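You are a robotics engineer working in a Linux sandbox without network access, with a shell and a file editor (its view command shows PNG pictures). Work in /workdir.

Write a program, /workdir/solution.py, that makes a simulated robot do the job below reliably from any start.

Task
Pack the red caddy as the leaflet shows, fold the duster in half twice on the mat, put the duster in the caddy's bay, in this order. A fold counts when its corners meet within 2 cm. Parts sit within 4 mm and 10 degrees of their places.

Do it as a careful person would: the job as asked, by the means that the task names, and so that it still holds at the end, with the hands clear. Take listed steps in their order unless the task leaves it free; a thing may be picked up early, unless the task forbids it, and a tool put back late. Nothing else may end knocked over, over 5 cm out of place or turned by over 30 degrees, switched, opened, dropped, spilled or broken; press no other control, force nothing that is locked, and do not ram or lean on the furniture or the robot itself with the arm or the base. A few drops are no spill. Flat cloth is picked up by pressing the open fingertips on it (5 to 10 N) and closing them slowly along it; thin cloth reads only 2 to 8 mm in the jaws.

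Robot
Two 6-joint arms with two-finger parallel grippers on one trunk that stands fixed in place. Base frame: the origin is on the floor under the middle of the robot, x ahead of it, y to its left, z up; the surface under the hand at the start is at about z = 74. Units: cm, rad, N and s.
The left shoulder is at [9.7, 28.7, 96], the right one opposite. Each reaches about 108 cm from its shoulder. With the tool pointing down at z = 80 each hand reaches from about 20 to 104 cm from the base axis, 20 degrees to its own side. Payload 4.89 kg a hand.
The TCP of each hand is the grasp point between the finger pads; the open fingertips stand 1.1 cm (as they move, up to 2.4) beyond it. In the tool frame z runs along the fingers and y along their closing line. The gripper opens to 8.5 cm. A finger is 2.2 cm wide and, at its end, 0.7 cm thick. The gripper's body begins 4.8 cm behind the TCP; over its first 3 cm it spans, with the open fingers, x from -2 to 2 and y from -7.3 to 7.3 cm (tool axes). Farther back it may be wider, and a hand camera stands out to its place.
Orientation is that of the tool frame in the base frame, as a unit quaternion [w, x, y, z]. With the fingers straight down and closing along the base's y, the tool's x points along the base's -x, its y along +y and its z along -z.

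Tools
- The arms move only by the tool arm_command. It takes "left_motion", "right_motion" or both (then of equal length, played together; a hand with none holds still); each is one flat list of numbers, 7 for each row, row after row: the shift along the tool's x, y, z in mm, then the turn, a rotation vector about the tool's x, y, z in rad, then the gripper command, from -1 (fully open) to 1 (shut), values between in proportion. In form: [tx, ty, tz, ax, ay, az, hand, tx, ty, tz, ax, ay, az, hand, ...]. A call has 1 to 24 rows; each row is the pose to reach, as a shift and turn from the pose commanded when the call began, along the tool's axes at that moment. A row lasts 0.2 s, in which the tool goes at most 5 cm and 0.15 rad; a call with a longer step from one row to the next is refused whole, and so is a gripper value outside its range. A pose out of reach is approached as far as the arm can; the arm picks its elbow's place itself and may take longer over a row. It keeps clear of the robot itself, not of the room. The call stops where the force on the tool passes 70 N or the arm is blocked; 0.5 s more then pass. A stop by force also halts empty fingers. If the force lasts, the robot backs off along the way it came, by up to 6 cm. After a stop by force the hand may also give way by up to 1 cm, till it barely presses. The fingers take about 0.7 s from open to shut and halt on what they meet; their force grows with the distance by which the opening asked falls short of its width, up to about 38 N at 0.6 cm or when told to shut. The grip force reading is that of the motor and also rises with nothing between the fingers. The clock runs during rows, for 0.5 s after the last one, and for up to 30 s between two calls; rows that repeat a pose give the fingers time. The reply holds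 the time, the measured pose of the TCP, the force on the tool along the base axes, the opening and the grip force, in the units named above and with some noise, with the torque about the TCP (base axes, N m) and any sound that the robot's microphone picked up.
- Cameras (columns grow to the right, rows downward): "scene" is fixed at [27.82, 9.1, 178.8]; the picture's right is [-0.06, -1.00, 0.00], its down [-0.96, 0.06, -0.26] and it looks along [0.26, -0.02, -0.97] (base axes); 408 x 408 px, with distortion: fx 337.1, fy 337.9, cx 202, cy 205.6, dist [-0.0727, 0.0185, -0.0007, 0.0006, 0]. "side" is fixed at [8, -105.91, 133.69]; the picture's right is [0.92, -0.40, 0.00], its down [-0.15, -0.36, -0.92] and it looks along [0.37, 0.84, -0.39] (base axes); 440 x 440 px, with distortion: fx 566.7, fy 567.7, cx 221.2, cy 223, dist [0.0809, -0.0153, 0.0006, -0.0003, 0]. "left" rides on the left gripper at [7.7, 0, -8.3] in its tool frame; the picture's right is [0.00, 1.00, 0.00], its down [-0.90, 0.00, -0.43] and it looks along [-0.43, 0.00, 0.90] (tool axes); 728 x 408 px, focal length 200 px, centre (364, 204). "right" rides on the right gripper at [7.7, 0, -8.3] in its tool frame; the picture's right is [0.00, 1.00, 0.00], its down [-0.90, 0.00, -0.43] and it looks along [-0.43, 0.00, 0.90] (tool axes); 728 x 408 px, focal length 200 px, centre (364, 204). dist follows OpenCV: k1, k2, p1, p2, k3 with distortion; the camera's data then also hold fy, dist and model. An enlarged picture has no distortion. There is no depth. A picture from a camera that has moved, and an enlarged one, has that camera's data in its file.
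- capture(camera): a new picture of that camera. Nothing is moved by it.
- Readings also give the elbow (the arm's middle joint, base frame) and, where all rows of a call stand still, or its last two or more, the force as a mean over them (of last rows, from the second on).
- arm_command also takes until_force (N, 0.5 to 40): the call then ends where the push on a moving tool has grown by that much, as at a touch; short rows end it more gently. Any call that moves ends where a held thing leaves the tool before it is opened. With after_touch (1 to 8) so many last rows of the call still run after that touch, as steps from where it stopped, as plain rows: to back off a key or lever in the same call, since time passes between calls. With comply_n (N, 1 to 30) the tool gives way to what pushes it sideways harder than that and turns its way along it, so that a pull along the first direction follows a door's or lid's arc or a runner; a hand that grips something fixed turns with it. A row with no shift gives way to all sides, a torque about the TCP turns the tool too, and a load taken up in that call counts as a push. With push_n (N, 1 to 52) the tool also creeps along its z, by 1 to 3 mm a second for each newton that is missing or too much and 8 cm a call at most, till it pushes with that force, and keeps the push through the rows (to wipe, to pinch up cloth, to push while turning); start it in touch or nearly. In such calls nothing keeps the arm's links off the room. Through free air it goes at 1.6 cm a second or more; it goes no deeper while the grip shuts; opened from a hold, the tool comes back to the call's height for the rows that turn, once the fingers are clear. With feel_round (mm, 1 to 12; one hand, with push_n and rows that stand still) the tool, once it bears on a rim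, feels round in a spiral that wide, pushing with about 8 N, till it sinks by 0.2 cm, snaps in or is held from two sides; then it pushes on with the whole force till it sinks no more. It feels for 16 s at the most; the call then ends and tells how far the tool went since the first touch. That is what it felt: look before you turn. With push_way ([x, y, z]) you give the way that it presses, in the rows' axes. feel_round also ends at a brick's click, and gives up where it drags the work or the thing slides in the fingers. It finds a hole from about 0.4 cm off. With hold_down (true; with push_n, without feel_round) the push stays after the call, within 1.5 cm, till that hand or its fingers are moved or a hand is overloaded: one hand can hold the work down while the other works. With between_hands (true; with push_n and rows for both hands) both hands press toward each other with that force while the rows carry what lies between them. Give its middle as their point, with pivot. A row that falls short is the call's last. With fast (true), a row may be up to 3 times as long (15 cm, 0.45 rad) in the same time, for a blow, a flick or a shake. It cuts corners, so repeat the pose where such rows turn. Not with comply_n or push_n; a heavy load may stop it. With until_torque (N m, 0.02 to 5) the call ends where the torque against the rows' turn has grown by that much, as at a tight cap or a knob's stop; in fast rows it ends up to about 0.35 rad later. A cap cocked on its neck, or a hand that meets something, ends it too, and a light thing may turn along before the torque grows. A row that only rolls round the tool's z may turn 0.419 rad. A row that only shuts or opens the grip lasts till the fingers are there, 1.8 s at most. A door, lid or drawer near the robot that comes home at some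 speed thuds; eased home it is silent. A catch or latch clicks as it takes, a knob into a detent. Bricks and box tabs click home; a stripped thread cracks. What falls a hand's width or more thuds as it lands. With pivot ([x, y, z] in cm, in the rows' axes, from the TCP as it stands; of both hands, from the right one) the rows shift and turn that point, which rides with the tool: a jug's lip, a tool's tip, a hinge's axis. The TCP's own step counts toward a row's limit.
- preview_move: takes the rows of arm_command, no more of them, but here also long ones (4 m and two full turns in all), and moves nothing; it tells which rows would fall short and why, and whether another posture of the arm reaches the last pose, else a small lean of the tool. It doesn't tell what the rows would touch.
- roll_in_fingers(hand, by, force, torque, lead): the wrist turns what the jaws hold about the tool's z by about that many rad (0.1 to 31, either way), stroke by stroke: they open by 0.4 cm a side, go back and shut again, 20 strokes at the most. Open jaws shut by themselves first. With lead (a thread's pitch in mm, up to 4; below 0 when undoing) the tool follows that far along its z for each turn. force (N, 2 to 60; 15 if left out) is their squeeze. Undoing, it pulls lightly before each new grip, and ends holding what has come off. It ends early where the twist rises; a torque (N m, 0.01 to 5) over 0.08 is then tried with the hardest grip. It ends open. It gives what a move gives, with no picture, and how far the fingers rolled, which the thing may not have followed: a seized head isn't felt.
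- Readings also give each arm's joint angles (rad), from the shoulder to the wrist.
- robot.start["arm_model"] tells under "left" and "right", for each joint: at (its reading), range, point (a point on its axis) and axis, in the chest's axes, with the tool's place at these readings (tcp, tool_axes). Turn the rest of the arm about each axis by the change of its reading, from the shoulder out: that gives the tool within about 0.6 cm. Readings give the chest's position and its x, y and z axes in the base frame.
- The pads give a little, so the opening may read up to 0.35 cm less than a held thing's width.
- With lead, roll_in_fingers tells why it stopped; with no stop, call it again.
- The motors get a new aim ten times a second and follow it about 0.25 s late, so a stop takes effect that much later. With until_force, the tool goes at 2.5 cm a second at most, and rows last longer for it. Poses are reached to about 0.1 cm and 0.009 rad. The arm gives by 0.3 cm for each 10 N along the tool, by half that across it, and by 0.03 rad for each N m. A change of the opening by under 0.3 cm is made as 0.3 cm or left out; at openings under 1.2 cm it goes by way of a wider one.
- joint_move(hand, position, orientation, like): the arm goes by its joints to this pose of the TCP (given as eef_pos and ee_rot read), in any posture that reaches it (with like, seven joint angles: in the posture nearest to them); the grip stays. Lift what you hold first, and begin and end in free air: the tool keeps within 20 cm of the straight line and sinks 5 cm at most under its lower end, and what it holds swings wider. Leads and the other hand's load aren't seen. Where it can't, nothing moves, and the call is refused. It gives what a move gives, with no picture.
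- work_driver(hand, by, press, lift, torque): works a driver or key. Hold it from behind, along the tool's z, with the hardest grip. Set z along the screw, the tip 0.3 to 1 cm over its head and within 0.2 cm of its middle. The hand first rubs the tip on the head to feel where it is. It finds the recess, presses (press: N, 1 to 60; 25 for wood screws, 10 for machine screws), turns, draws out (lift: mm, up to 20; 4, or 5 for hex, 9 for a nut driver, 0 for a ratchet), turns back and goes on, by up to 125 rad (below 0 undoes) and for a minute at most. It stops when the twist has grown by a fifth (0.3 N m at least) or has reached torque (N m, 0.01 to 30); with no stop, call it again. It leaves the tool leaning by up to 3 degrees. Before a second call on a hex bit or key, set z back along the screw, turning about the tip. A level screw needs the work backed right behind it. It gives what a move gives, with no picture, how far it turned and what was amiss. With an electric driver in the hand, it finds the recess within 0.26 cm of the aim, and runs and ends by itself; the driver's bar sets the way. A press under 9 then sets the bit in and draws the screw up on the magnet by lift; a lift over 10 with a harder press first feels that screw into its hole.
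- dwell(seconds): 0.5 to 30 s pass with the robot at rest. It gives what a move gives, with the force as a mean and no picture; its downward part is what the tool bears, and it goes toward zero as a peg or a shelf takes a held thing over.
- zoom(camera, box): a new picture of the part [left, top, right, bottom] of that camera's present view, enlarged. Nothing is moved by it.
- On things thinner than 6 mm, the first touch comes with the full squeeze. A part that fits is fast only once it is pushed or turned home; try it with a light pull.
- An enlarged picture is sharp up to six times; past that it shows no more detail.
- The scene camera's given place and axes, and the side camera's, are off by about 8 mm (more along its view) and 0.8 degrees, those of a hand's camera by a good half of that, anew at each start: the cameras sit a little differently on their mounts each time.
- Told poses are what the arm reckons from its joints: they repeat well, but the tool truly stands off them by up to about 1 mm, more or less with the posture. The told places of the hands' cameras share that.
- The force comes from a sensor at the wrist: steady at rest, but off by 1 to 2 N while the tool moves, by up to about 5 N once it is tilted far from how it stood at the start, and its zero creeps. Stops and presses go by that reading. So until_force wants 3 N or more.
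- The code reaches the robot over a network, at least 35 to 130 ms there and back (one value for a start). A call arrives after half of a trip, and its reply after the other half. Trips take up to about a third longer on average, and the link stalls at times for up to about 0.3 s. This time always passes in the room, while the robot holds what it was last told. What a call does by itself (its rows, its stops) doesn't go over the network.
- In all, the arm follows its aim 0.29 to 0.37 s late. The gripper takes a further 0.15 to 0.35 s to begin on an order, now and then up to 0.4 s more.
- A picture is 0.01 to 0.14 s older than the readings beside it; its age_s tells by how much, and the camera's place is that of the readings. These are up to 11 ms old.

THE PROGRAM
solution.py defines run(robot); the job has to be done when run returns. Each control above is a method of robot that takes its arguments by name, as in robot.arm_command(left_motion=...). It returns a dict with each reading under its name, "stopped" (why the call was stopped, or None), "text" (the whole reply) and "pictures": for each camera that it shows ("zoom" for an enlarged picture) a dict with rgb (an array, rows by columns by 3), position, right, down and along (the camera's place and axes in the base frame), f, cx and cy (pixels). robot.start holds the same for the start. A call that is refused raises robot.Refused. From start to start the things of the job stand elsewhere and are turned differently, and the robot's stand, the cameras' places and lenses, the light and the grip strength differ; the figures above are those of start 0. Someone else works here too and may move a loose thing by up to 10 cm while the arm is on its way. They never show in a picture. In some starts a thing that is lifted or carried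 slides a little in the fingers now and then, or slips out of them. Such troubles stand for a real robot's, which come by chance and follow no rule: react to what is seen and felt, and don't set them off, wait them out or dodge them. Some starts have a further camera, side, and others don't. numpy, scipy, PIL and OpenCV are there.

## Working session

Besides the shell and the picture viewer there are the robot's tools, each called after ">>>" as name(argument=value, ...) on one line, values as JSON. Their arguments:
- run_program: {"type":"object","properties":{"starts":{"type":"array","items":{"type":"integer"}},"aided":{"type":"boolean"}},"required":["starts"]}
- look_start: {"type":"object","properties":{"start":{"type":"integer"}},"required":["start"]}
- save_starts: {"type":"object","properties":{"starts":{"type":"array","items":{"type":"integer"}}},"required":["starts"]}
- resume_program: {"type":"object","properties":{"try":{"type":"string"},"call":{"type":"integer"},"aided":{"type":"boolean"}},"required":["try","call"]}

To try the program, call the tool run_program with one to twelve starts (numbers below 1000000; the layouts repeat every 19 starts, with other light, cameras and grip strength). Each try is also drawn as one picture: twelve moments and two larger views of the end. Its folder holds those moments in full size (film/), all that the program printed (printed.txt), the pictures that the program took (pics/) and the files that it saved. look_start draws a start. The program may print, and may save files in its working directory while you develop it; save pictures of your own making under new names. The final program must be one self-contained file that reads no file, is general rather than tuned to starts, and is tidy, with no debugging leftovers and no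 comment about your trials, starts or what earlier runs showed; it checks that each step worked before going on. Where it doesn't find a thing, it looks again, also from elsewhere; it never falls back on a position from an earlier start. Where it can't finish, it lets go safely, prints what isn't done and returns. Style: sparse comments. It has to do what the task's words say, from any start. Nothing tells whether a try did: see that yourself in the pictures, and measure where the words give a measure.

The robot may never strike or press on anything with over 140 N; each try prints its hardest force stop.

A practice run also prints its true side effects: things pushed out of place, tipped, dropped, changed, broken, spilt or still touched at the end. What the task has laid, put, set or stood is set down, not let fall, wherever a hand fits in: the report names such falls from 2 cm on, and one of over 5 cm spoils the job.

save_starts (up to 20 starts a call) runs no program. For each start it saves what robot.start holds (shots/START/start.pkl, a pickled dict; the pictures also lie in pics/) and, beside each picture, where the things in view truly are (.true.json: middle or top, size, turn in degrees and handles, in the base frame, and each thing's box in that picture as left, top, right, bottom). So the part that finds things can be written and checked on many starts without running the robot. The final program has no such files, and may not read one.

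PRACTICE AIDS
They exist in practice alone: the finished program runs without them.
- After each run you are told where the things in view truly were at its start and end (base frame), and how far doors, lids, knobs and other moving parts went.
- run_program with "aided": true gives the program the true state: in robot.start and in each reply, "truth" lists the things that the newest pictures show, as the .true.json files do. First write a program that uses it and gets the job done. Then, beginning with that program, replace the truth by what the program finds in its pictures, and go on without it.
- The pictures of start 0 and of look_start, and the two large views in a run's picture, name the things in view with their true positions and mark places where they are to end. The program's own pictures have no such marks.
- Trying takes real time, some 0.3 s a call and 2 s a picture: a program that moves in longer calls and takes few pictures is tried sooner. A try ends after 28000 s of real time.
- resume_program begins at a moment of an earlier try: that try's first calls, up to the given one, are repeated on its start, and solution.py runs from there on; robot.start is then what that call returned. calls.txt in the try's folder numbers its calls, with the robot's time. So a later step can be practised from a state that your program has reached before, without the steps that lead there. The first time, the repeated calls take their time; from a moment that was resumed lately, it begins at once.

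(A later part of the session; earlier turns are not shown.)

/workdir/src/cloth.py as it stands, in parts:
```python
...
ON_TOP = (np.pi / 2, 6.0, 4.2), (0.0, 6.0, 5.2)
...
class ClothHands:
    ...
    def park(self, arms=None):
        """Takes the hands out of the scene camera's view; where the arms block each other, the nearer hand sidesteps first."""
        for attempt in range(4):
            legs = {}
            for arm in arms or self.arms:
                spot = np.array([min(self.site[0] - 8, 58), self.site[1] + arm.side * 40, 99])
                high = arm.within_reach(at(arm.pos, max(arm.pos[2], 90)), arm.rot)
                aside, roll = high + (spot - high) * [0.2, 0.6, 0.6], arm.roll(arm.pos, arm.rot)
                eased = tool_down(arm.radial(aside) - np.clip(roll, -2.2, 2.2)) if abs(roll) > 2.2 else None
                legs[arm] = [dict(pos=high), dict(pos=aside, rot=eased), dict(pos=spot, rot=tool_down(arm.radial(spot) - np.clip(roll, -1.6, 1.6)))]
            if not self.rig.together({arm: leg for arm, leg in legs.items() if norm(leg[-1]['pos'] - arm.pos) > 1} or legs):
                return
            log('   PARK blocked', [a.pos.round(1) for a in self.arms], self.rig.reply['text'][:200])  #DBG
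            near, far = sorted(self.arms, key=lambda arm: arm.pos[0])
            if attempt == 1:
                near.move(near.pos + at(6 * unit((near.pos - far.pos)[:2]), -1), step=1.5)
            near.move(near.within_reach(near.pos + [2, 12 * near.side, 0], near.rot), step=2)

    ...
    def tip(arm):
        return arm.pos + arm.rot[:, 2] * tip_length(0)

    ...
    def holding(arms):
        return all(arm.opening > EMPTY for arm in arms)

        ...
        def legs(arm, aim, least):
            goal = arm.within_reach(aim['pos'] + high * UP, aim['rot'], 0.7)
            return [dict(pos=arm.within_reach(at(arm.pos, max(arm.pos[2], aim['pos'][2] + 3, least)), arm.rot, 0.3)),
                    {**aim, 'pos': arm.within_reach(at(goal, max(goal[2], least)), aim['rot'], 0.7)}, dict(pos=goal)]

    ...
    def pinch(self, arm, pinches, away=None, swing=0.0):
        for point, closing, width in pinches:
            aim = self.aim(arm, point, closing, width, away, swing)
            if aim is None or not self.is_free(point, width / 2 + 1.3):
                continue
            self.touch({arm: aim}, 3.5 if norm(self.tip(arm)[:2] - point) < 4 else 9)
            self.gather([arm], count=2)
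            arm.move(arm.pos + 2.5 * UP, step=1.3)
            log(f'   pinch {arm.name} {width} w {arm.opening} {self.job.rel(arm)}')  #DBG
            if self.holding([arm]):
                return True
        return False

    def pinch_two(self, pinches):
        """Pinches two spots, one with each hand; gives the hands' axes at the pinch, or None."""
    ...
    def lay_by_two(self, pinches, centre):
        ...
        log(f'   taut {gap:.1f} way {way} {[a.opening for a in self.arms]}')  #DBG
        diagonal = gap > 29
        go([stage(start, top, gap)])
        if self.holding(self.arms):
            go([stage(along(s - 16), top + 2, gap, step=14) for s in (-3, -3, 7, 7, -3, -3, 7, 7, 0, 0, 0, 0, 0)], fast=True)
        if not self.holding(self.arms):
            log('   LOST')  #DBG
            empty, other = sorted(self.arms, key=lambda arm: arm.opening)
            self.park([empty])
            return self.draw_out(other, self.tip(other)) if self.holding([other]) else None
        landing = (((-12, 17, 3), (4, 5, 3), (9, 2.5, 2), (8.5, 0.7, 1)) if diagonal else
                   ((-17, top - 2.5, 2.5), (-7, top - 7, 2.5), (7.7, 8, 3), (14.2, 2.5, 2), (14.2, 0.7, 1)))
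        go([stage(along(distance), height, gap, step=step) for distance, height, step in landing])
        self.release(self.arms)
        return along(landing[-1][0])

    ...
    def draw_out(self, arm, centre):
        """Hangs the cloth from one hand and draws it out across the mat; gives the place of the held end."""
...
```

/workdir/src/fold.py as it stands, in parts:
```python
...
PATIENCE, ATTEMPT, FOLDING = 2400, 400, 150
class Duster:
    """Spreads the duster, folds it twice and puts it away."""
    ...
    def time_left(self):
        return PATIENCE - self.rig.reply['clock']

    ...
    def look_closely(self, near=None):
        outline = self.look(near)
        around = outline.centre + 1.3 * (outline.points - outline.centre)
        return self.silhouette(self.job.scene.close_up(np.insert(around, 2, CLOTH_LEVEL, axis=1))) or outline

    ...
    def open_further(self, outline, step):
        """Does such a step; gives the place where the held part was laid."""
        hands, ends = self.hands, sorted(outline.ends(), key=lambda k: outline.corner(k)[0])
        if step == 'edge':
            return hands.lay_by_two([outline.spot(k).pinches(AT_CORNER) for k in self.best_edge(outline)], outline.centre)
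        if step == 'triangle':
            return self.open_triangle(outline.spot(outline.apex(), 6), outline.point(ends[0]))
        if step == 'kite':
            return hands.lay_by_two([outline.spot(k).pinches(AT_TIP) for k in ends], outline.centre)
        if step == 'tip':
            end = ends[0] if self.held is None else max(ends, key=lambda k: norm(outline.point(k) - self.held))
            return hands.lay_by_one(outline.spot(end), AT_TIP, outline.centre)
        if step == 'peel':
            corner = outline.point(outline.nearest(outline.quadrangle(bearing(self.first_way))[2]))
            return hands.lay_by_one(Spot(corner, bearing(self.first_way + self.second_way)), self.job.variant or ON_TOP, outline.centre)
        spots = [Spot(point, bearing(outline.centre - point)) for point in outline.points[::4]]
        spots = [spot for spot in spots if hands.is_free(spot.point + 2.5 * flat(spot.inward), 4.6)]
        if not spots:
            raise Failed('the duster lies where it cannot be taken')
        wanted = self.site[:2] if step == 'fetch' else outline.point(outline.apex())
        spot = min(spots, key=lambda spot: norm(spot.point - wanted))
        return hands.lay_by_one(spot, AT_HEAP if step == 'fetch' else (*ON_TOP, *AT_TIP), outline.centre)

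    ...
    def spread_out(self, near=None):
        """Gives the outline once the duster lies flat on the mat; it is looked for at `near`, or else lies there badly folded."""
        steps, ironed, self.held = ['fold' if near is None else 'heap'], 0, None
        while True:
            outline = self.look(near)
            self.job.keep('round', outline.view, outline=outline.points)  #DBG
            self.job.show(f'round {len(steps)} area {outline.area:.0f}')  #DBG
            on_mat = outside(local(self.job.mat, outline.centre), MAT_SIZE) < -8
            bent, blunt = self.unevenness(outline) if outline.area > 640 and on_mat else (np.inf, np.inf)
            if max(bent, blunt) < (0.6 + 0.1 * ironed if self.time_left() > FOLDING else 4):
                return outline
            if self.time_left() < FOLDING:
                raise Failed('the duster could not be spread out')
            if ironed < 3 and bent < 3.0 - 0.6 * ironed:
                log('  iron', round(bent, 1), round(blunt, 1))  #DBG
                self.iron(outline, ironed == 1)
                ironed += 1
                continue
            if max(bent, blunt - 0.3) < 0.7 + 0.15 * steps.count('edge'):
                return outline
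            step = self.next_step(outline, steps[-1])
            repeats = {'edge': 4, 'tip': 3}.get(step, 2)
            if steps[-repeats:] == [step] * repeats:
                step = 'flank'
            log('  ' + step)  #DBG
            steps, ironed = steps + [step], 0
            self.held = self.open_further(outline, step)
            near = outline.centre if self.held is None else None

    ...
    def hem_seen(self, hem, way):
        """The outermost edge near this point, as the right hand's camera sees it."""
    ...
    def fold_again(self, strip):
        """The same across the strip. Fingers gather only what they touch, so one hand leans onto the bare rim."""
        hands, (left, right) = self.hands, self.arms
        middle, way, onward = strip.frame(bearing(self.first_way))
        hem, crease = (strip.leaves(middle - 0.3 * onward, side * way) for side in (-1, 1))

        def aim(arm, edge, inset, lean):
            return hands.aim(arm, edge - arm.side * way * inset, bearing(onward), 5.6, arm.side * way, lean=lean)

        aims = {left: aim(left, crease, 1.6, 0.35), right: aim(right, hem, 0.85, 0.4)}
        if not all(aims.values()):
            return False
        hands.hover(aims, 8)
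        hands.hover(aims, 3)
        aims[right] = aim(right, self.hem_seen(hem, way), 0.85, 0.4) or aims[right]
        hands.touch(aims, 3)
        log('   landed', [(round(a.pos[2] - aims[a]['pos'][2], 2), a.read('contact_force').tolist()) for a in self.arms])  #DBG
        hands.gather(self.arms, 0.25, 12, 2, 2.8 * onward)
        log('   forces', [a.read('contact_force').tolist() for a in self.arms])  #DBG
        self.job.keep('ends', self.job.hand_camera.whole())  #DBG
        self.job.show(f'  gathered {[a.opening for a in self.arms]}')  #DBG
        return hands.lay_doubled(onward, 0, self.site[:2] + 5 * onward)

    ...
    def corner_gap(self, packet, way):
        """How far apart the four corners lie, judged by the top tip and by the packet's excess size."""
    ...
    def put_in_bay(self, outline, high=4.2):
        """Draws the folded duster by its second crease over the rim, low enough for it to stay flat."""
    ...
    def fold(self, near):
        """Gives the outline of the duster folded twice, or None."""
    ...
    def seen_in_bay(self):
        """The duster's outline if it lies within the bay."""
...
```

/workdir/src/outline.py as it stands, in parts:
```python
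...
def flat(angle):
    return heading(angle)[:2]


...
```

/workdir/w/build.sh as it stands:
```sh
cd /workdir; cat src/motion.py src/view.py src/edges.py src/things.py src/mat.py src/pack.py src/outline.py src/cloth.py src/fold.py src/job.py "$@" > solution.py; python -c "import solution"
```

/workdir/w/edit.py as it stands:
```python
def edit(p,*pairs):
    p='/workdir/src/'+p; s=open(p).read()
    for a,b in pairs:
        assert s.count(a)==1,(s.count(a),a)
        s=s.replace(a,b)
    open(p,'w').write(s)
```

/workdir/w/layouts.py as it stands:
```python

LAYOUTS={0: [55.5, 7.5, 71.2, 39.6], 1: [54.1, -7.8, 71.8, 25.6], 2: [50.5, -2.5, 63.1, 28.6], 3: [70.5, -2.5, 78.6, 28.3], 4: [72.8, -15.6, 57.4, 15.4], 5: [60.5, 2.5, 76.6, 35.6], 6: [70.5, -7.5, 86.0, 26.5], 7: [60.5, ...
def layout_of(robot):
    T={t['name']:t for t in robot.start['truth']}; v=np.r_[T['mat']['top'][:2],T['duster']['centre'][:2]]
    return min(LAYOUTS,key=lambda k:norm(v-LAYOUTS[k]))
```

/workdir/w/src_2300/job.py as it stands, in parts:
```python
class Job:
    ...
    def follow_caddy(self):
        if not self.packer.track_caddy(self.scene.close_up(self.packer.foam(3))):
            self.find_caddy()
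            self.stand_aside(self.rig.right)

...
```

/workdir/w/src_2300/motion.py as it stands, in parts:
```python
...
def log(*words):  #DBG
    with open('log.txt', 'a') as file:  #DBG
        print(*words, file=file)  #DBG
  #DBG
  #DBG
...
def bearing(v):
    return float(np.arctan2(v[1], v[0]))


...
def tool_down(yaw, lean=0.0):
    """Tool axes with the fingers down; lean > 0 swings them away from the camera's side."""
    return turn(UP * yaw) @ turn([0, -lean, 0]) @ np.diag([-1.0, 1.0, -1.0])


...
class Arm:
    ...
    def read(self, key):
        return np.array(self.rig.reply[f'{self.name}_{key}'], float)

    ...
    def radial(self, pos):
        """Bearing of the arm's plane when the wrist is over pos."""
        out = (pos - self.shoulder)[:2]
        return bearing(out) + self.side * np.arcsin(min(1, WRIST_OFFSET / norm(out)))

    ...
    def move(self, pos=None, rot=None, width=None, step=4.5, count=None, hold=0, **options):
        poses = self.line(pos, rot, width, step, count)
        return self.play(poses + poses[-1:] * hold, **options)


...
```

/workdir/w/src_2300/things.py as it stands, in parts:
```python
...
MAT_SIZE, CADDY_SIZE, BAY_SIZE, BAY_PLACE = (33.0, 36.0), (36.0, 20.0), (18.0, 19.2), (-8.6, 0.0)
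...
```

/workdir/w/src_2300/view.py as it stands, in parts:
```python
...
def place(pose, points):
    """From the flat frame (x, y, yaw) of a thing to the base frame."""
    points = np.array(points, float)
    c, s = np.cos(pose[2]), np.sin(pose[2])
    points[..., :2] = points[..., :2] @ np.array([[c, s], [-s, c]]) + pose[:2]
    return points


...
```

```bash
cd /workdir; d=$(ls -dt runs/*/ | head -1); echo $d; cat $d/log.txt | cut -c1-900; cat $d/printed.txt | tail
```

```text
runs/127_start84/
a [True, True]
clear 8.756159051919967 [7.702128934227451, 6.888110992414473, 6.546663232064171]
  stop short of its aim [('left', array([ 46.9, -16. ,  91.4]), array([ 46. , -19. ,  81.9]), array([ 0.77,  0.59,  0.  ,  1.39,  1.98,  1.57, -0.68])), ('right', array([ 86.7, -17. ,  91.4]), array([ 88. , -15. ,  81.9]), array([ 0.14,  0.95,  0.  ,  0.75,  1.7 ,  1.57, -1.38]))] clock: 532.5
left_eef_pos: [46.91, -16.01, 91.43]
left_ee_rot: [-0.001, 0.663, 0.749, -0.001]
left_contact_force: [0.2, 0.7, -0.9]
left_torque: [-0.1, 0.03, 0.02]
left_opening: 0.0
left_finger_force: 19.2
left_joint angles: [0.766, 0.593, 0.0, 1.386, 1.977, 1.569, -0.682]
left_elbow: [22.59, 25.0, 1
at [ 46.91 -16.01  91.43] [ 86.67 -17.05  91.41] 0.68309839550282 -1.3819067576698745
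parked 3.6000000000000227 [58.07 24.45 99.09] [ 57.98 -55.55  98.8 ]
b [True, True]
clear 5.16782747780376 [3.7431502470871543, 2.5410417921821544, 1.9337478227916929]
  stop short of its aim [('left', array([ 46.7, -19.1,  91.5]), array([ 46. , -22. ,  81.9]), array([ 0.8 ,  0.65,  0.  ,  1.29,  1.94,  1.57, -0.49])), ('right', array([ 83.8, -15.4,  91.7]), array([ 86. , -12. ,  81.9]), array([0.16, 0.87, 0.  , 0.89, 1.77, 1.57, 1.32]))] clock: 542.8
left_eef_pos: [46.71, -19.09, 91.54]
left_ee_rot: [-0.001, 0.602, 0.799, 0.001]
left_contact_force: [-0.4, 0.5, -0.5]
left_torque: [-0.06, -0.06, 0.02]
left_opening: 0.0
left_finger_force: 18.2
left_joint angles: [0.799, 0.648, 0.0, 1.292, 1.937, 1.573, -0.492]
left_elbow: [23.41, 23.1,
at [ 46.71 -19.09  91.54] [ 83.85 -15.44  91.67] 0.49131839068295374 1.3168605152794624
parked 3.400000000000091 [58.1  24.57 98.92] [ 57.81 -55.38  98.92]
c [True, True]
clear 8.691237496492855 [7.7175692051474325, 6.9889399297907975, 6.7242413239868615]
   STOP stopped in row 24 (left hand): the arm was blocked (arm near the other arm); the commanded
  stop stopped in row 24 (left hand): the arm was blocked (arm near the other arm); the commanded pose is now the measured one [('left', array([85. , 15.1, 91.8]), array([88. , 14. , 81.9]), array([ 0.17,  0.92,  0.  ,  0.81,  1.72,  1.57, -1.39])), ('right', array([48.2, 10.9, 91.8]), array([47. , 18. , 81.9]), array([ 0.7 ,  0.52,  0.  ,  1.5 ,  2.02,  1.58, -0.44]))] clock: 551.5
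left_eef_pos: [85.01, 15.06, 91.79]
left_ee_rot: [-0.001, 0.702, 0.712, 0.0]
left_contact_force: [-0.1, 0.3, -0.3]
left_torque: [-0.04, -0.01, 0.01]
left_opening: 0.0
left_finger_force: 18.4
left_joint angles: [0.169, 0.916, 0.0, 0.806, 1.721, 1.573, -1.389]
left_elbow: [39.09, 35.69, 1
at [85.01 15.06 91.79] [48.19 10.87 91.77] 1.3889085053935624 -0.4403890034723822
parked 4.7000000000000455 [58.   24.47 98.89] [ 57.69 -55.75  99.06]
```

```bash
cd /workdir; python3 - <<'EOF'
exec(open('/workdir/w/edit.py').read())
edit('cloth.py',
('''                legs[arm] = [dict(pos=high), dict(pos=aside, rot=eased), dict(pos=spot, rot=tool_down(arm.radial(spot) - np.clip(roll, -1.6, 1.6)))]
''','''                legs[arm] = [dict(pos=high, width=max(arm.width, 2.4)), dict(pos=aside, rot=eased),
                             dict(pos=spot, rot=tool_down(arm.radial(spot) - np.clip(roll, -1.6, 1.6)))]
'''),
('''            self.park([empty])
            return self.draw_out(other, self.tip(other)) if self.holding([other]) else None
''','''            empty.move(width=3.0, hold=2)
            self.park([empty])
            return self.draw_out(other, self.tip(other))
'''),
('''            if self.holding([arm]):
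                return True
        return False
''','''            if self.holding([arm]):
                return True
        arm.move(width=3.0, hold=1)
        return False
'''))
edit('fold.py',
('(0.6 + 0.1 * ironed if self','(0.7 + 0.07 * ironed if self'),
('self.job.variant or ON_TOP','ON_TOP'),
('''        def aim(arm, edge, inset, lean):
            return hands.aim(arm, edge - arm.side * way * inset, bearing(onward), 5.6, arm.side * way, lean=lean)

        aims = {left: aim(left, crease, 1.6, 0.35), right: aim(right, hem, 0.85, 0.4)}''',
'''        INSET, SPAN = self.job.variant

        def aim(arm, edge, inset, lean):
            return hands.aim(arm, edge - arm.side * way * inset, bearing(onward), SPAN, arm.side * way, lean=lean)

        aims = {left: aim(left, crease, 1.6, 0.35), right: aim(right, hem, INSET, 0.4)}'''),
('aim(right, self.hem_seen(hem, way), 0.85, 0.4)','aim(right, self.hem_seen(hem, way), INSET, 0.4)'),
('2.8 * onward)','SPAN / 2 * onward)'))
EOF
cat > w/p.py <<'EOF'
PATIENCE=1180
Job.variant=None
def fold_and_stow(self):
    near = place(self.job.mat, (10, 30))
    while self.time_left() > FOLDING:
        packet, near = self.fold(near), None
        gap = self.corner_gap(packet, self.first_way) if packet else np.inf
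        if gap > 3.2 and self.time_left() > ATTEMPT or not packet: continue
        self.job.follow_caddy()
        if not (self.put_in_bay(packet) or self.put_in_bay(self.look_closely())): continue
        packet, near = self.seen_in_bay(), place(self.job.caddy, BAY_PLACE)
        if self.job.frame: self.job.frame = (near, flat(self.job.caddy[2] + np.pi / 2), flat(self.job.caddy[2]), self.job.names)
        if packet: self.corner_gap(packet, -flat(self.job.caddy[2]))
        self.job.frame=None
Duster.fold_and_stow=fold_and_stow
_run=run
def run(robot):
    k=layout_of(robot); Job.variant=((1.15,5.6),(1.1,4.8))[k%2]; log('VARIANT',Job.variant); _run(robot)
EOF
sh w/build.sh src/dbg.py w/layouts.py w/p.py; python3 w/fake.py 2>&1 | tail -3; grep -n "BAY_SIZE *=\|BAY_PLACE *=\|BAY_PLACE,.*=" src/things.py
```

```text
    INSET, SPAN = self.job.variant
    ^^^^^^^^^^^
TypeError: cannot unpack non-iterable NoneType object
5:MAT_SIZE, CADDY_SIZE, BAY_SIZE, BAY_PLACE = (33.0, 36.0), (36.0, 20.0), (18.0, 19.2), (-8.6, 0.0)
```

```bash
cd /workdir; sed -i 's/^Job.variant=None/Job.variant=(1.15,5.6)/' w/p.py; sh w/build.sh src/dbg.py w/layouts.py w/p.py; python3 w/fake.py 2>&1 | tail -3
```

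```text
seen None sim 3 cpu 0.0
withdraw None sim 5 cpu 0.0
failed the duster could not be spread out 1048.2000000000007
```

>>> run_program(starts=[116,118,119,122,123,124,125,127,128,129,130,131], aided=true)

```text
start 116: the program ran to its end; ended at 1190 s after 559 calls; force stops 0; side effects: none; picture: runs/128_start116/film.png
truly, at the start (base frame, cm): breakdown caddy middle [49.9, -32.5, 75.3], turned -91.0 degrees; chain lube can middle [61.0, -13.5, 79.4], turned -90.0 degrees; brake fluid bottle middle [61.0, 8.5, 78.4], turned -90.0 degrees; bulb carton middle [61.0, -2.5, 77.3], turned -90.0 degrees; patch tin middle [50.5, -2.5, 75.7], turned -90.0 degrees; fuse carton middle [40.5, -13.5, 75.6], turned -90.0 degrees; tape roll middle [50.5, 8.5, 75.4], turned -90.0 degrees; spark plug carton middle [50.5, -13.5, 75.6], turned -90.0 degrees; box spanner middle [40.5, 2.5, 75.5], turned -90.0 degrees; duster middle [63.1, 28.6, 75.9], its own corners [[56.5, 35.2, 75.5], [61.1, 28.3, 74.1], [57.8, 23.9, 74.4], [68.7, 35.8, 74.1]], 25% lying open; mat top [50.5, -2.5, 74.5], turned -90.0 degrees; caddy's bay top [41.3, -32.4, 74.3], turned -91.0 degrees; rubber mat middle [50.5, -2.5, 74.2], turned -90.0 degrees; leaflet middle [81.0, -8.5, 87.3], turned -92.0 degrees
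truly, at the end (base frame, cm): breakdown caddy middle [49.9, -32.5, 75.3], turned -91.0 degrees; chain lube can middle [64.7, -26.5, 80.3], turned -91.0 degrees; brake fluid bottle middle [64.5, -32.7, 79.3], turned -91.0 degrees; bulb carton middle [64.4, -39.0, 78.2], turned -91.0 degrees; patch tin middle [58.6, -26.5, 76.6], turned -91.0 degrees; fuse carton middle [58.5, -32.8, 76.5], turned -91.0 degrees; tape roll middle [58.4, -38.8, 76.3], turned -91.0 degrees; spark plug carton middle [53.0, -27.8, 76.5], turned -91.0 degrees; box spanner middle [52.7, -37.3, 76.4], turned -91.0 degrees; duster middle [40.8, -34.8, 75.2], its own corners [[46.7, -29.1, 75.0], [45.8, -27.8, 74.5], [48.0, -29.3, 74.5], [46.0, -31.3, 75.1]], 25% lying open; mat top [50.5, -2.5, 74.5], turned -90.0 degrees; caddy's bay top [41.3, -32.4, 74.3], turned -91.0 degrees

start 118: the program ran to its end; ended at 1052 s after 506 calls; force stops 0; side effects: none; picture: runs/128_start118/film.png
truly, at the start (base frame, cm): breakdown caddy middle [94.8, -37.3, 75.3], turned -41.0 degrees; chain lube can middle [88.0, -15.9, 79.4], turned -45.0 degrees; brake fluid bottle middle [72.5, -0.4, 78.4], turned -45.0 degrees; bulb carton middle [80.3, -8.1, 77.3], turned -45.0 degrees; patch tin middle [72.8, -15.6, 75.7], turned -45.0 degrees; fuse carton middle [73.5, -30.4, 75.6], turned -45.0 degrees; tape roll middle [65.1, -7.8, 75.4], turned -45.0 degrees; spark plug carton middle [80.6, -23.3, 75.6], turned -45.0 degrees; box spanner middle [62.2, -19.1, 75.5], turned -45.0 degrees; duster middle [57.4, 15.4, 75.8], its own corners [[49.0, 14.5, 76.1], [55.9, 13.0, 74.1], [56.9, 7.4, 74.1], [58.7, 25.1, 74.1]], 25% lying open; mat top [72.8, -15.6, 74.5], turned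 -45.0 degrees; caddy's bay top [89.1, -43.8, 74.3], turned -41.0 degrees; rubber mat middle [72.8, -15.6, 74.2], turned -45.0 degrees
truly, at the end (base frame, cm): breakdown caddy middle [94.5, -37.7, 75.3], turned -42.0 degrees; chain lube can middle [99.5, -22.8, 80.3], turned -42.0 degrees; brake fluid bottle middle [104.1, -26.8, 79.3], turned -42.0 degrees; bulb carton middle [108.7, -30.9, 78.2], turned -41.0 degrees; patch tin middle [95.6, -27.3, 76.6], turned -42.0 degrees; fuse carton middle [100.3, -31.5, 76.5], turned -41.0 degrees; tape roll middle [104.7, -35.4, 76.3], turned -44.0 degrees; spark plug carton middle [92.9, -32.4, 76.5], turned -41.0 degrees; box spanner middle [100.1, -38.6, 76.4], turned -42.0 degrees; duster middle [89.9, -44.3, 75.1], its own corners [[90.9, -34.9, 74.8], [88.8, -35.4, 75.2], [90.6, -36.2, 74.5], [89.7, -36.0, 75.0]], 25% lying open; mat top [72.8, -15.6, 74.5], turned -45.0 degrees; caddy's bay top [88.8, -44.2, 74.3], turned -42.0 degrees
Trying again: a move was stopped (stopped in row 6 (right hand): the held thing left the tool; the commanded pose is now the measured one).
Trying again: no way to take the box spanner.

start 119: the program ran to its end; ended at 1078 s after 548 calls; force stops 0; side effects: none; picture: runs/128_start119/film.png
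truly, at the start (base frame, cm): breakdown caddy middle [60.2, -28.7, 75.3], turned -90.0 degrees; chain lube can middle [71.0, -8.5, 79.4], turned -90.0 degrees; brake fluid bottle middle [71.0, 13.5, 78.4], turned -90.0 degrees; bulb carton middle [71.0, 2.5, 77.3], turned -90.0 degrees; patch tin middle [60.5, 2.5, 75.7], turned -90.0 degrees; fuse carton middle [50.5, -8.5, 75.6], turned -90.0 degrees; tape roll middle [60.5, 13.5, 75.4], turned -90.0 degrees; spark plug carton middle [60.5, -8.5, 75.6], turned -90.0 degrees; box spanner middle [50.5, 7.5, 75.5], turned -90.0 degrees; duster middle [76.6, 35.6, 75.8], its own corners [[68.4, 39.9, 76.0], [74.2, 35.1, 74.1], [72.6, 29.3, 75.3], [81.1, 46.1, 74.0]], 29% lying open; mat top [60.5, 2.5, 74.5], turned -90.0 degrees; caddy's bay top [51.6, -28.7, 74.3], turned -90.0 degrees; rubber mat middle [60.5, 2.5, 74.2], turned -90.0 degrees; leaflet middle [91.2, -1.6, 87.3], turned -85.0 degrees
truly, at the end (base frame, cm): breakdown caddy middle [60.2, -28.7, 75.3], turned -90.0 degrees; chain lube can middle [74.9, -22.4, 80.3], turned -90.0 degrees; brake fluid bottle middle [74.8, -28.6, 79.3], turned -90.0 degrees; bulb carton middle [74.7, -34.9, 78.2], turned -90.0 degrees; patch tin middle [68.8, -22.6, 76.6], turned -113.0 degrees; fuse carton middle [68.8, -28.9, 76.5], turned -90.0 degrees; tape roll middle [68.9, -34.8, 76.3], turned -90.0 degrees; spark plug carton middle [63.2, -24.0, 76.5], turned -90.0 degrees; box spanner middle [63.2, -33.4, 76.4], turned -90.0 degrees; duster middle [51.6, -29.3, 75.1], its own corners [[56.2, -21.6, 76.7], [57.8, -25.4, 75.2], [59.1, -24.4, 75.7], [55.4, -20.7, 74.5]], 27% lying open; mat top [60.5, 2.5, 74.5], turned -90.0 degrees; caddy's bay top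 [51.6, -28.7, 74.3], turned -90.0 degrees
Trying again: the brake fluid bottle could not be approached.
Trying again: the brake fluid bottle could not be approached.
Trying again: a move was stopped (stopped in row 8 (right hand): the held thing left the tool; the commanded pose is now the measured one).
Trying again: a move was stopped (stopped in row 15 (right hand): the held thing left the tool; the commanded pose is now the measured one).

start 122: the program ran to its end; ended at 1189 s after 633 calls; force stops 0; side effects: none; picture: runs/128_start122/film.png
truly, at the start (base frame, cm): breakdown caddy middle [59.8, -34.3, 75.3], turned -90.0 degrees; chain lube can middle [71.0, -13.5, 79.4], turned -90.0 degrees; brake fluid bottle middle [71.0, 8.5, 78.4], turned -90.0 degrees; bulb carton middle [71.0, -2.5, 77.3], turned -90.0 degrees; patch tin middle [60.5, -2.5, 75.7], turned -90.0 degrees; fuse carton middle [50.5, -13.5, 75.6], turned -90.0 degrees; tape roll middle [60.5, 8.5, 75.4], turned -90.0 degrees; spark plug carton middle [60.5, -13.5, 75.6], turned -90.0 degrees; box spanner middle [50.5, 2.5, 75.5], turned -90.0 degrees; duster middle [71.0, 31.8, 76.0], its own corners [[62.8, 33.5, 76.2], [68.0, 30.8, 74.1], [69.3, 24.9, 74.7], [73.7, 40.9, 73.9]], 24% lying open; mat top [60.5, -2.5, 74.5], turned -90.0 degrees; caddy's bay top [51.2, -34.3, 74.3], turned -90.0 degrees; leaflet middle [90.9, -7.8, 87.3], turned -89.0 degrees; rubber mat middle [60.5, -2.5, 74.2], turned -90.0 degrees
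truly, at the end (base frame, cm): breakdown caddy middle [59.8, -34.3, 75.3], turned -90.0 degrees; chain lube can middle [74.5, -28.2, 80.3], turned -90.0 degrees; brake fluid bottle middle [74.3, -34.4, 79.3], turned -90.0 degrees; bulb carton middle [74.4, -40.5, 78.2], turned -90.0 degrees; patch tin middle [68.5, -28.3, 76.6], turned -93.0 degrees; fuse carton middle [68.4, -34.5, 76.5], turned -90.0 degrees; tape roll middle [68.3, -40.6, 76.3], turned -90.0 degrees; spark plug carton middle [62.8, -29.6, 76.5], turned -90.0 degrees; box spanner middle [62.6, -39.0, 76.4], turned -90.0 degrees; duster middle [51.2, -35.2, 75.2], its own corners [[58.4, -28.1, 75.5], [56.3, -28.8, 75.7], [55.7, -30.4, 76.3], [58.1, -28.0, 75.0]], 26% lying open; mat top [60.5, -2.5, 74.5], turned -90.0 degrees; caddy's bay top [51.2, -34.3, 74.3], turned -90.0 degrees
Trying again: a move was stopped (stopped in row 5 (right hand): the held thing left the tool; the commanded pose is now the measured one).
Trying again: a move was stopped (stopped in row 11 (right hand): the held thing left the tool; the commanded pose is now the measured one).

start 123: the program ran to its end; ended at 1073 s after 511 calls; force stops 0; side effects: none; picture: runs/128_start123/film.png
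truly, at the start (base frame, cm): breakdown caddy middle [101.9, -31.6, 75.3], turned -43.0 degrees; chain lube can middle [95.1, -8.8, 79.4], turned -45.0 degrees; brake fluid bottle middle [79.5, 6.7, 78.4], turned -45.0 degrees; bulb carton middle [87.3, -1.1, 77.3], turned -45.0 degrees; patch tin middle [79.9, -8.5, 75.7], turned -45.0 degrees; fuse carton middle [80.6, -23.3, 75.6], turned -45.0 degrees; tape roll middle [72.1, -0.7, 75.4], turned -45.0 degrees; spark plug carton middle [87.7, -16.3, 75.6], turned -45.0 degrees; box spanner middle [69.3, -12.0, 75.5], turned -45.0 degrees; duster middle [65.4, 25.5, 75.8], its own corners [[56.1, 24.4, 76.3], [64.1, 23.5, 74.1], [67.5, 18.3, 74.7], [62.7, 35.4, 74.0]], 28% lying open; mat top [79.9, -8.5, 74.5], turned -45.0 degrees; caddy's bay top [96.0, -37.9, 74.3], turned -43.0 degrees; rubber mat middle [79.9, -8.5, 74.2], turned -45.0 degrees; leaflet middle [103.3, 11.2, 87.3], turned -50.0 degrees
truly, at the end (base frame, cm): breakdown caddy middle [101.7, -32.1, 75.3], turned -46.0 degrees; chain lube can middle [107.8, -17.5, 80.3], turned -46.0 degrees; brake fluid bottle middle [112.2, -21.9, 79.3], turned -45.0 degrees; bulb carton middle [116.5, -26.4, 78.2], turned -45.0 degrees; patch tin middle [103.6, -21.8, 76.6], turned -46.0 degrees; fuse carton middle [108.0, -26.2, 76.5], turned -46.0 degrees; tape roll middle [112.2, -30.5, 76.3], turned -44.0 degrees; spark plug carton middle [100.6, -26.6, 76.5], turned -46.0 degrees; box spanner middle [107.2, -33.6, 76.4], turned -45.0 degrees; duster middle [80.3, -1.7, 75.6], its own corners [[71.1, -4.3, 74.9], [88.7, -11.4, 76.6], [74.8, -12.4, 75.7], [70.8, 10.5, 76.9]], 42% lying open; mat top [79.9, -8.5, 74.5], turned -45.0 degrees; caddy's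 bay top [95.6, -38.1, 74.3], turned -46.0 degrees
Not done: folding the duster and putting it in the bay (the duster could not be spread out).

start 124: the program ran to its end; ended at 1042 s after 566 calls; force stops 0; side effects: none; picture: runs/128_start124/film.png
truly, at the start (base frame, cm): breakdown caddy middle [65.7, -28.6, 75.3], turned -88.0 degrees; chain lube can middle [76.0, -8.5, 79.4], turned -90.0 degrees; brake fluid bottle middle [76.0, 13.5, 78.4], turned -90.0 degrees; bulb carton middle [76.0, 2.5, 77.3], turned -90.0 degrees; patch tin middle [65.5, 2.5, 75.7], turned -90.0 degrees; fuse carton middle [55.5, -8.5, 75.6], turned -90.0 degrees; tape roll middle [65.5, 13.5, 75.4], turned -90.0 degrees; spark plug carton middle [65.5, -8.5, 75.6], turned -90.0 degrees; box spanner middle [55.5, 7.5, 75.5], turned -90.0 degrees; duster middle [80.2, 34.2, 76.0], its own corners [[75.9, 44.9, 74.1], [78.5, 35.0, 74.1], [76.0, 28.8, 74.3], [84.8, 44.1, 74.1]], 29% lying open; mat top [65.5, 2.5, 74.5], turned -90.0 degrees; caddy's bay top [57.1, -28.9, 74.3], turned -88.0 degrees; rubber mat middle [65.5, 2.5, 74.2], turned -90.0 degrees
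truly, at the end (base frame, cm): breakdown caddy middle [65.7, -28.6, 75.3], turned -88.0 degrees; chain lube can middle [80.1, -21.9, 80.3], turned -88.0 degrees; brake fluid bottle middle [80.3, -28.1, 79.3], turned -88.0 degrees; bulb carton middle [80.5, -34.4, 78.2], turned -88.0 degrees; patch tin middle [74.1, -22.2, 76.6], turned -88.0 degrees; fuse carton middle [74.3, -28.5, 76.5], turned -87.0 degrees; tape roll middle [74.6, -34.6, 76.3], turned -88.0 degrees; spark plug carton middle [68.5, -23.8, 76.5], turned -87.0 degrees; box spanner middle [68.8, -33.3, 76.4], turned -87.0 degrees; duster middle [56.0, 2.2, 75.3], its own corners [[64.4, 11.7, 74.9], [54.9, -12.9, 75.0], [54.9, -12.8, 76.5], [63.9, 11.1, 76.1]], 32% lying open; mat top [65.5, 2.5, 74.5], turned -90.0 degrees; caddy's bay top [57.1, -28.9, 74.3], turned -88.0 degrees
Not done: folding the duster and putting it in the bay (the duster could not be spread out).

start 125: the program ran to its end; ended at 1222 s after 582 calls; force stops 1, the hardest at 70 N; side effects: none; picture: runs/128_start125/film.png
truly, at the start (base frame, cm): breakdown caddy middle [59.5, -23.7, 75.3], turned -92.0 degrees; chain lube can middle [69.9, -3.7, 79.4], turned -90.0 degrees; brake fluid bottle middle [69.8, 18.3, 78.4], turned -90.0 degrees; bulb carton middle [69.8, 7.3, 77.3], turned -90.0 degrees; patch tin middle [59.3, 7.3, 75.7], turned -90.0 degrees; fuse carton middle [49.4, -3.7, 75.6], turned -90.0 degrees; tape roll middle [59.3, 18.3, 75.4], turned -90.0 degrees; spark plug carton middle [59.4, -3.7, 75.6], turned -90.0 degrees; box spanner middle [49.3, 12.3, 75.5], turned -90.0 degrees; duster middle [75.3, 39.5, 76.0], its own corners [[68.7, 46.4, 75.6], [72.9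, 40.0, 74.1], [71.0, 34.5, 74.4], [81.7, 48.0, 74.1]], 28% lying open; mat top [59.3, 7.3, 74.5], turned -90.0 degrees; caddy's bay top [50.9, -23.4, 74.3], turned -92.0 degrees; rubber mat middle [59.3, 7.3, 74.2], turned -90.0 degrees; leaflet middle [89.5, 0.7, 87.3], turned -90.0 degrees
truly, at the end (base frame, cm): breakdown caddy middle [59.5, -23.7, 75.3], turned -92.0 degrees; chain lube can middle [74.4, -18.0, 80.3], turned -92.0 degrees; brake fluid bottle middle [74.0, -24.3, 79.3], turned -92.0 degrees; bulb carton middle [73.9, -30.4, 78.2], turned -92.0 degrees; patch tin middle [68.3, -17.9, 76.6], turned -92.0 degrees; fuse carton middle [68.1, -24.3, 76.5], turned -92.0 degrees; tape roll middle [67.9, -30.2, 76.3], turned -92.0 degrees; spark plug carton middle [62.7, -19.1, 76.5], turned -92.0 degrees; box spanner middle [62.5, -28.6, 76.4], turned -92.0 degrees; duster middle [50.3, -24.0, 75.7], its own corners [[54.9, -22.9, 74.5], [45.7, -21.4, 77.5], [56.4, -14.8, 75.1], [59.0, -16.8, 76.9]], 31% lying open; mat top [60.3, 7.7, 74.5], turned -88.0 degrees; caddy's bay top [50.9, -23.4, 74.3], turned -92.0 degrees

start 127: the program ran to its end; ended at 282 s after 186 calls; force stops 0; side effects: none; picture: runs/128_start127/film.png
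truly, at the start (base frame, cm): breakdown caddy middle [76.5, -38.5, 75.3], turned -90.0 degrees; chain lube can middle [86.0, -18.5, 79.4], turned -90.0 degrees; brake fluid bottle middle [86.0, 3.5, 78.4], turned -90.0 degrees; bulb carton middle [86.0, -7.5, 77.3], turned -90.0 degrees; patch tin middle [75.5, -7.5, 75.7], turned -90.0 degrees; fuse carton middle [65.5, -18.5, 75.6], turned -90.0 degrees; tape roll middle [75.5, 3.5, 75.4], turned -90.0 degrees; spark plug carton middle [75.5, -18.5, 75.6], turned -90.0 degrees; box spanner middle [65.5, -2.5, 75.5], turned -90.0 degrees; duster middle [92.2, 24.4, 76.0], its own corners [[85.7, 31.4, 75.3], [90.9, 24.9, 74.2], [88.3, 19.4, 77.6], [97.4, 34.0, 74.1]], 29% lying open; mat top [75.5, -7.5, 74.5], turned -90.0 degrees; caddy's bay top [67.9, -38.5, 74.3], turned -90.0 degrees; rubber mat middle [75.5, -7.5, 74.2], turned -90.0 degrees
truly, at the end (base frame, cm): breakdown caddy middle [76.5, -38.5, 75.3], turned -90.0 degrees; chain lube can middle [91.0, -32.2, 80.3], turned -90.0 degrees; brake fluid bottle middle [91.0, -38.5, 79.3], turned -90.0 degrees; bulb carton middle [91.1, -44.6, 78.2], turned -90.0 degrees; patch tin middle [85.1, -32.4, 76.6], turned -90.0 degrees; fuse carton middle [85.0, -38.6, 76.5], turned -90.0 degrees; tape roll middle [85.2, -44.6, 76.3], turned -90.0 degrees; spark plug carton middle [75.5, -18.5, 75.6], turned -90.0 degrees; box spanner middle [69.1, -12.8, 75.5], turned -90.0 degrees; duster middle [92.2, 24.4, 76.0], its own corners [[85.7, 31.4, 75.3], [90.9, 24.9, 74.2], [88.3, 19.4, 77.6], [97.4, 34.0, 74.1]], 29% lying open; mat top [75.5, -7.5, 74.5], turned -90.0 degrees; caddy's bay top [67.9, -38.5, 74.3], turned -90.0 degrees
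Trying again: a move was stopped (stopped in row 11 (right hand): the held thing left the tool; the commanded pose is now the measured one).
Trying again: the box spanner was not gripped squarely.
Trying again: the box spanner was not gripped squarely.
Trying again: the box spanner was not gripped squarely.
Trying again: the box spanner was not gripped squarely.
Trying again: the box spanner was not gripped squarely.
Trying again: the box spanner was not gripped squarely.
Trying again: the box spanner was not gripped squarely.
Not done: packing the caddy; folding the duster and putting it in the bay (the box spanner is not in its pocket).

start 128: the program ran to its end; ended at 876 s after 483 calls; force stops 0; side effects: none; picture: runs/128_start128/film.png
truly, at the start (base frame, cm): breakdown caddy middle [66.5, -23.5, 75.3], turned -90.0 degrees; chain lube can middle [74.3, -4.5, 79.4], turned -92.0 degrees; brake fluid bottle middle [75.2, 17.5, 78.4], turned -92.0 degrees; bulb carton middle [74.8, 6.5, 77.3], turned -92.0 degrees; patch tin middle [64.3, 6.9, 75.7], turned -92.0 degrees; fuse carton middle [53.8, -3.6, 75.6], turned -92.0 degrees; tape roll middle [64.8, 17.9, 75.4], turned -92.0 degrees; spark plug carton middle [63.8, -4.1, 75.6], turned -92.0 degrees; box spanner middle [54.5, 12.3, 75.5], turned -92.0 degrees; duster middle [82.8, 41.7, 75.8], its own corners [[74.4, 44.3, 74.8], [80.2, 41.4, 74.1], [80.6, 36.0, 75.6], [85.3, 52.6, 72.8]], 28% lying open; mat top [64.3, 6.9, 74.5], turned -92.0 degrees; caddy's bay top [57.9, -23.5, 74.3], turned -90.0 degrees; rubber mat middle [64.3, 6.9, 74.2], turned -92.0 degrees
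truly, at the end (base frame, cm): breakdown caddy middle [66.5, -23.5, 75.3], turned -90.0 degrees; chain lube can middle [74.3, -4.5, 79.4], turned -92.0 degrees; brake fluid bottle middle [75.2, 17.5, 78.4], turned -92.0 degrees; bulb carton middle [81.0, -29.9, 78.2], turned -90.0 degrees; patch tin middle [64.3, 6.9, 75.7], turned -92.0 degrees; fuse carton middle [53.8, -3.6, 75.6], turned -92.0 degrees; tape roll middle [64.8, 17.9, 75.4], turned -92.0 degrees; spark plug carton middle [63.8, -4.1, 75.6], turned -92.0 degrees; box spanner middle [54.5, 12.3, 75.5], turned -92.0 degrees; duster middle [82.8, 41.7, 75.8], its own corners [[74.4, 44.3, 74.8], [80.2, 41.4, 74.1], [80.6, 36.0, 75.6], [85.3, 52.6, 72.8]], 28% lying open; mat top [64.3, 6.9, 74.5], turned -92.0 degrees; caddy's bay top [57.9, -23.5, 74.3], turned -90.0 degrees
Trying again: the brake fluid bottle could not be approached.
Trying again: the brake fluid bottle could not be approached.
Trying again: the brake fluid bottle could not be approached.
Trying again: the brake fluid bottle could not be approached.
Trying again: the brake fluid bottle could not be approached.
Trying again: the brake fluid bottle could not be approached.
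Trying again: the brake fluid bottle could not be approached.
Trying again: the brake fluid bottle could not be approached.
Not done: packing the caddy; folding the duster and putting it in the bay (the brake fluid bottle is not in its pocket).

start 129: the program ran to its end; ended at 1051 s after 490 calls; force stops 0; side effects: none; picture: runs/128_start129/film.png
truly, at the start (base frame, cm): breakdown caddy middle [76.5, -33.5, 75.3], turned -90.0 degrees; chain lube can middle [84.2, -14.3, 79.4], turned -91.0 degrees; brake fluid bottle middle [84.6, 7.7, 78.4], turned -91.0 degrees; bulb carton middle [84.4, -3.3, 77.3], turned -91.0 degrees; patch tin middle [73.9, -3.1, 75.7], turned -91.0 degrees; fuse carton middle [63.7, -14.0, 75.6], turned -91.0 degrees; tape roll middle [74.1, 7.9, 75.4], turned -91.0 degrees; spark plug carton middle [73.7, -14.1, 75.6], turned -91.0 degrees; box spanner middle [64.0, 2.0, 75.5], turned -91.0 degrees; duster middle [92.2, 29.2, 75.9], its own corners [[85.7, 37.6, 76.6], [89.5, 28.8, 74.1], [88.2, 23.4, 74.1], [97.1, 37.8, 74.1]], 27% lying open; mat top [73.9, -3.1, 74.5], turned -91.0 degrees; caddy's bay top [67.9, -33.5, 74.3], turned -90.0 degrees; rubber mat middle [73.9, -3.1, 74.2], turned -91.0 degrees
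truly, at the end (base frame, cm): breakdown caddy middle [76.5, -33.5, 75.3], turned -90.0 degrees; chain lube can middle [91.1, -27.3, 80.3], turned -90.0 degrees; brake fluid bottle middle [91.1, -33.5, 79.3], turned -90.0 degrees; bulb carton middle [91.1, -39.6, 78.2], turned -90.0 degrees; patch tin middle [85.0, -27.3, 76.6], turned -90.0 degrees; fuse carton middle [85.0, -33.7, 76.5], turned -90.0 degrees; tape roll middle [85.2, -39.7, 76.3], turned -90.0 degrees; spark plug carton middle [79.5, -28.8, 76.5], turned -90.0 degrees; box spanner middle [79.5, -38.3, 76.4], turned -90.0 degrees; duster middle [76.8, -5.6, 75.1], its own corners [[76.9, -20.9, 75.9], [70.0, -7.7, 74.6], [82.9, 12.9, 74.6], [62.7, -2.2, 75.8]], 57% lying open; mat top [73.9, -3.1, 74.5], turned -91.0 degrees; caddy's bay top [67.9, -33.5, 74.3], turned -90.0 degrees
Not done: folding the duster and putting it in the bay (the duster could not be spread out).

start 130: the program ran to its end; ended at 1090 s after 557 calls; force stops 0; side effects: none; picture: runs/128_start130/film.png
truly, at the start (base frame, cm): breakdown caddy middle [61.3, -28.7, 75.3], turned -89.0 degrees; chain lube can middle [71.0, -8.5, 79.4], turned -90.0 degrees; brake fluid bottle middle [71.0, 13.5, 78.4], turned -90.0 degrees; bulb carton middle [71.0, 2.5, 77.3], turned -90.0 degrees; patch tin middle [60.5, 2.5, 75.7], turned -90.0 degrees; fuse carton middle [50.5, -8.5, 75.6], turned -90.0 degrees; tape roll middle [60.5, 13.5, 75.4], turned -90.0 degrees; spark plug carton middle [60.5, -8.5, 75.6], turned -90.0 degrees; box spanner middle [50.5, 7.5, 75.5], turned -90.0 degrees; duster middle [79.4, 33.5, 75.9], its own corners [[70.7, 35.2, 75.9], [77.1, 34.2, 74.1], [76.8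, 27.7, 76.3], [83.7, 44.7, 74.1]], 29% lying open; mat top [60.5, 2.5, 74.5], turned -90.0 degrees; caddy's bay top [52.7, -28.8, 74.3], turned -89.0 degrees; leaflet middle [91.7, -2.6, 87.3], turned -88.0 degrees; rubber mat middle [60.5, 2.5, 74.2], turned -90.0 degrees
truly, at the end (base frame, cm): breakdown caddy middle [61.3, -28.7, 75.3], turned -89.0 degrees; chain lube can middle [75.8, -22.3, 80.3], turned -90.0 degrees; brake fluid bottle middle [75.9, -28.5, 79.3], turned -89.0 degrees; bulb carton middle [75.9, -34.6, 78.2], turned -89.0 degrees; patch tin middle [69.8, -22.5, 76.6], turned -89.0 degrees; fuse carton middle [69.9, -28.7, 76.5], turned -90.0 degrees; tape roll middle [70.0, -34.8, 76.3], turned -89.0 degrees; spark plug carton middle [64.3, -24.0, 76.5], turned -90.0 degrees; box spanner middle [64.2, -33.4, 76.4], turned -89.0 degrees; duster middle [64.4, 0.4, 75.2], its own corners [[53.0, -1.7, 75.1], [68.6, -12.3, 78.0], [52.7, 2.5, 75.7], [68.9, 17.8, 76.3]], 44% lying open; mat top [60.5, 2.5, 74.5], turned -90.0 degrees; caddy's bay top [52.7, -28.8, 74.3], turned -89.0 degrees
Trying again: no way to take the bulb carton.
Trying again: no way to take the bulb carton.
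Trying again: no way to take the bulb carton.
Not done: folding the duster and putting it in the bay (the duster could not be spread out).

start 131: the program ran to its end; ended at 1166 s after 542 calls; force stops 0; side effects: none; picture: runs/128_start131/film.png
truly, at the start (base frame, cm): breakdown caddy middle [70.4, -34.7, 75.3], turned -85.0 degrees; chain lube can middle [81.0, -13.5, 79.4], turned -90.0 degrees; brake fluid bottle middle [81.0, 8.5, 78.4], turned -90.0 degrees; bulb carton middle [81.0, -2.5, 77.3], turned -90.0 degrees; patch tin middle [70.5, -2.5, 75.7], turned -90.0 degrees; fuse carton middle [60.5, -13.5, 75.6], turned -90.0 degrees; tape roll middle [70.5, 8.5, 75.4], turned -90.0 degrees; spark plug carton middle [70.5, -13.5, 75.6], turned -90.0 degrees; box spanner middle [60.5, 2.5, 75.5], turned -90.0 degrees; duster middle [86.5, 29.8, 75.9], its own corners [[81.5, 40.1, 74.3], [84.6, 30.7, 74.1], [82.0, 24.4, 76.6], [90.9, 39.1, 74.1]], 30% lying open; mat top [70.5, -2.5, 74.5], turned -90.0 degrees; caddy's bay top [61.9, -35.5, 74.3], turned -85.0 degrees; rubber mat middle [70.5, -2.5, 74.2], turned -90.0 degrees
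truly, at the end (base frame, cm): breakdown caddy middle [70.5, -34.7, 75.3], turned -85.0 degrees; chain lube can middle [84.5, -27.2, 80.3], turned -85.0 degrees; brake fluid bottle middle [85.1, -33.3, 79.3], turned -85.0 degrees; bulb carton middle [85.5, -39.6, 78.2], turned -85.0 degrees; patch tin middle [78.4, -27.9, 76.6], turned -85.0 degrees; fuse carton middle [79.0, -34.2, 76.5], turned -85.0 degrees; tape roll middle [79.7, -40.1, 76.3], turned -85.0 degrees; spark plug carton middle [73.0, -29.8, 76.5], turned -85.0 degrees; box spanner middle [73.9, -39.2, 76.4], turned -85.0 degrees; duster middle [62.0, -36.4, 75.0], its own corners [[67.6, -29.8, 76.1], [66.9, -28.7, 74.8], [68.1, -28.7, 74.8], [67.8, -29.9, 74.6]], 26% lying open; mat top [70.5, -2.5, 74.5], turned -90.0 degrees; caddy's bay top [61.9, -35.5, 74.3], turned -85.0 degrees
Trying again: a move was stopped (stopped in row 9 (right hand): the held thing left the tool; the commanded pose is now the measured one).
```

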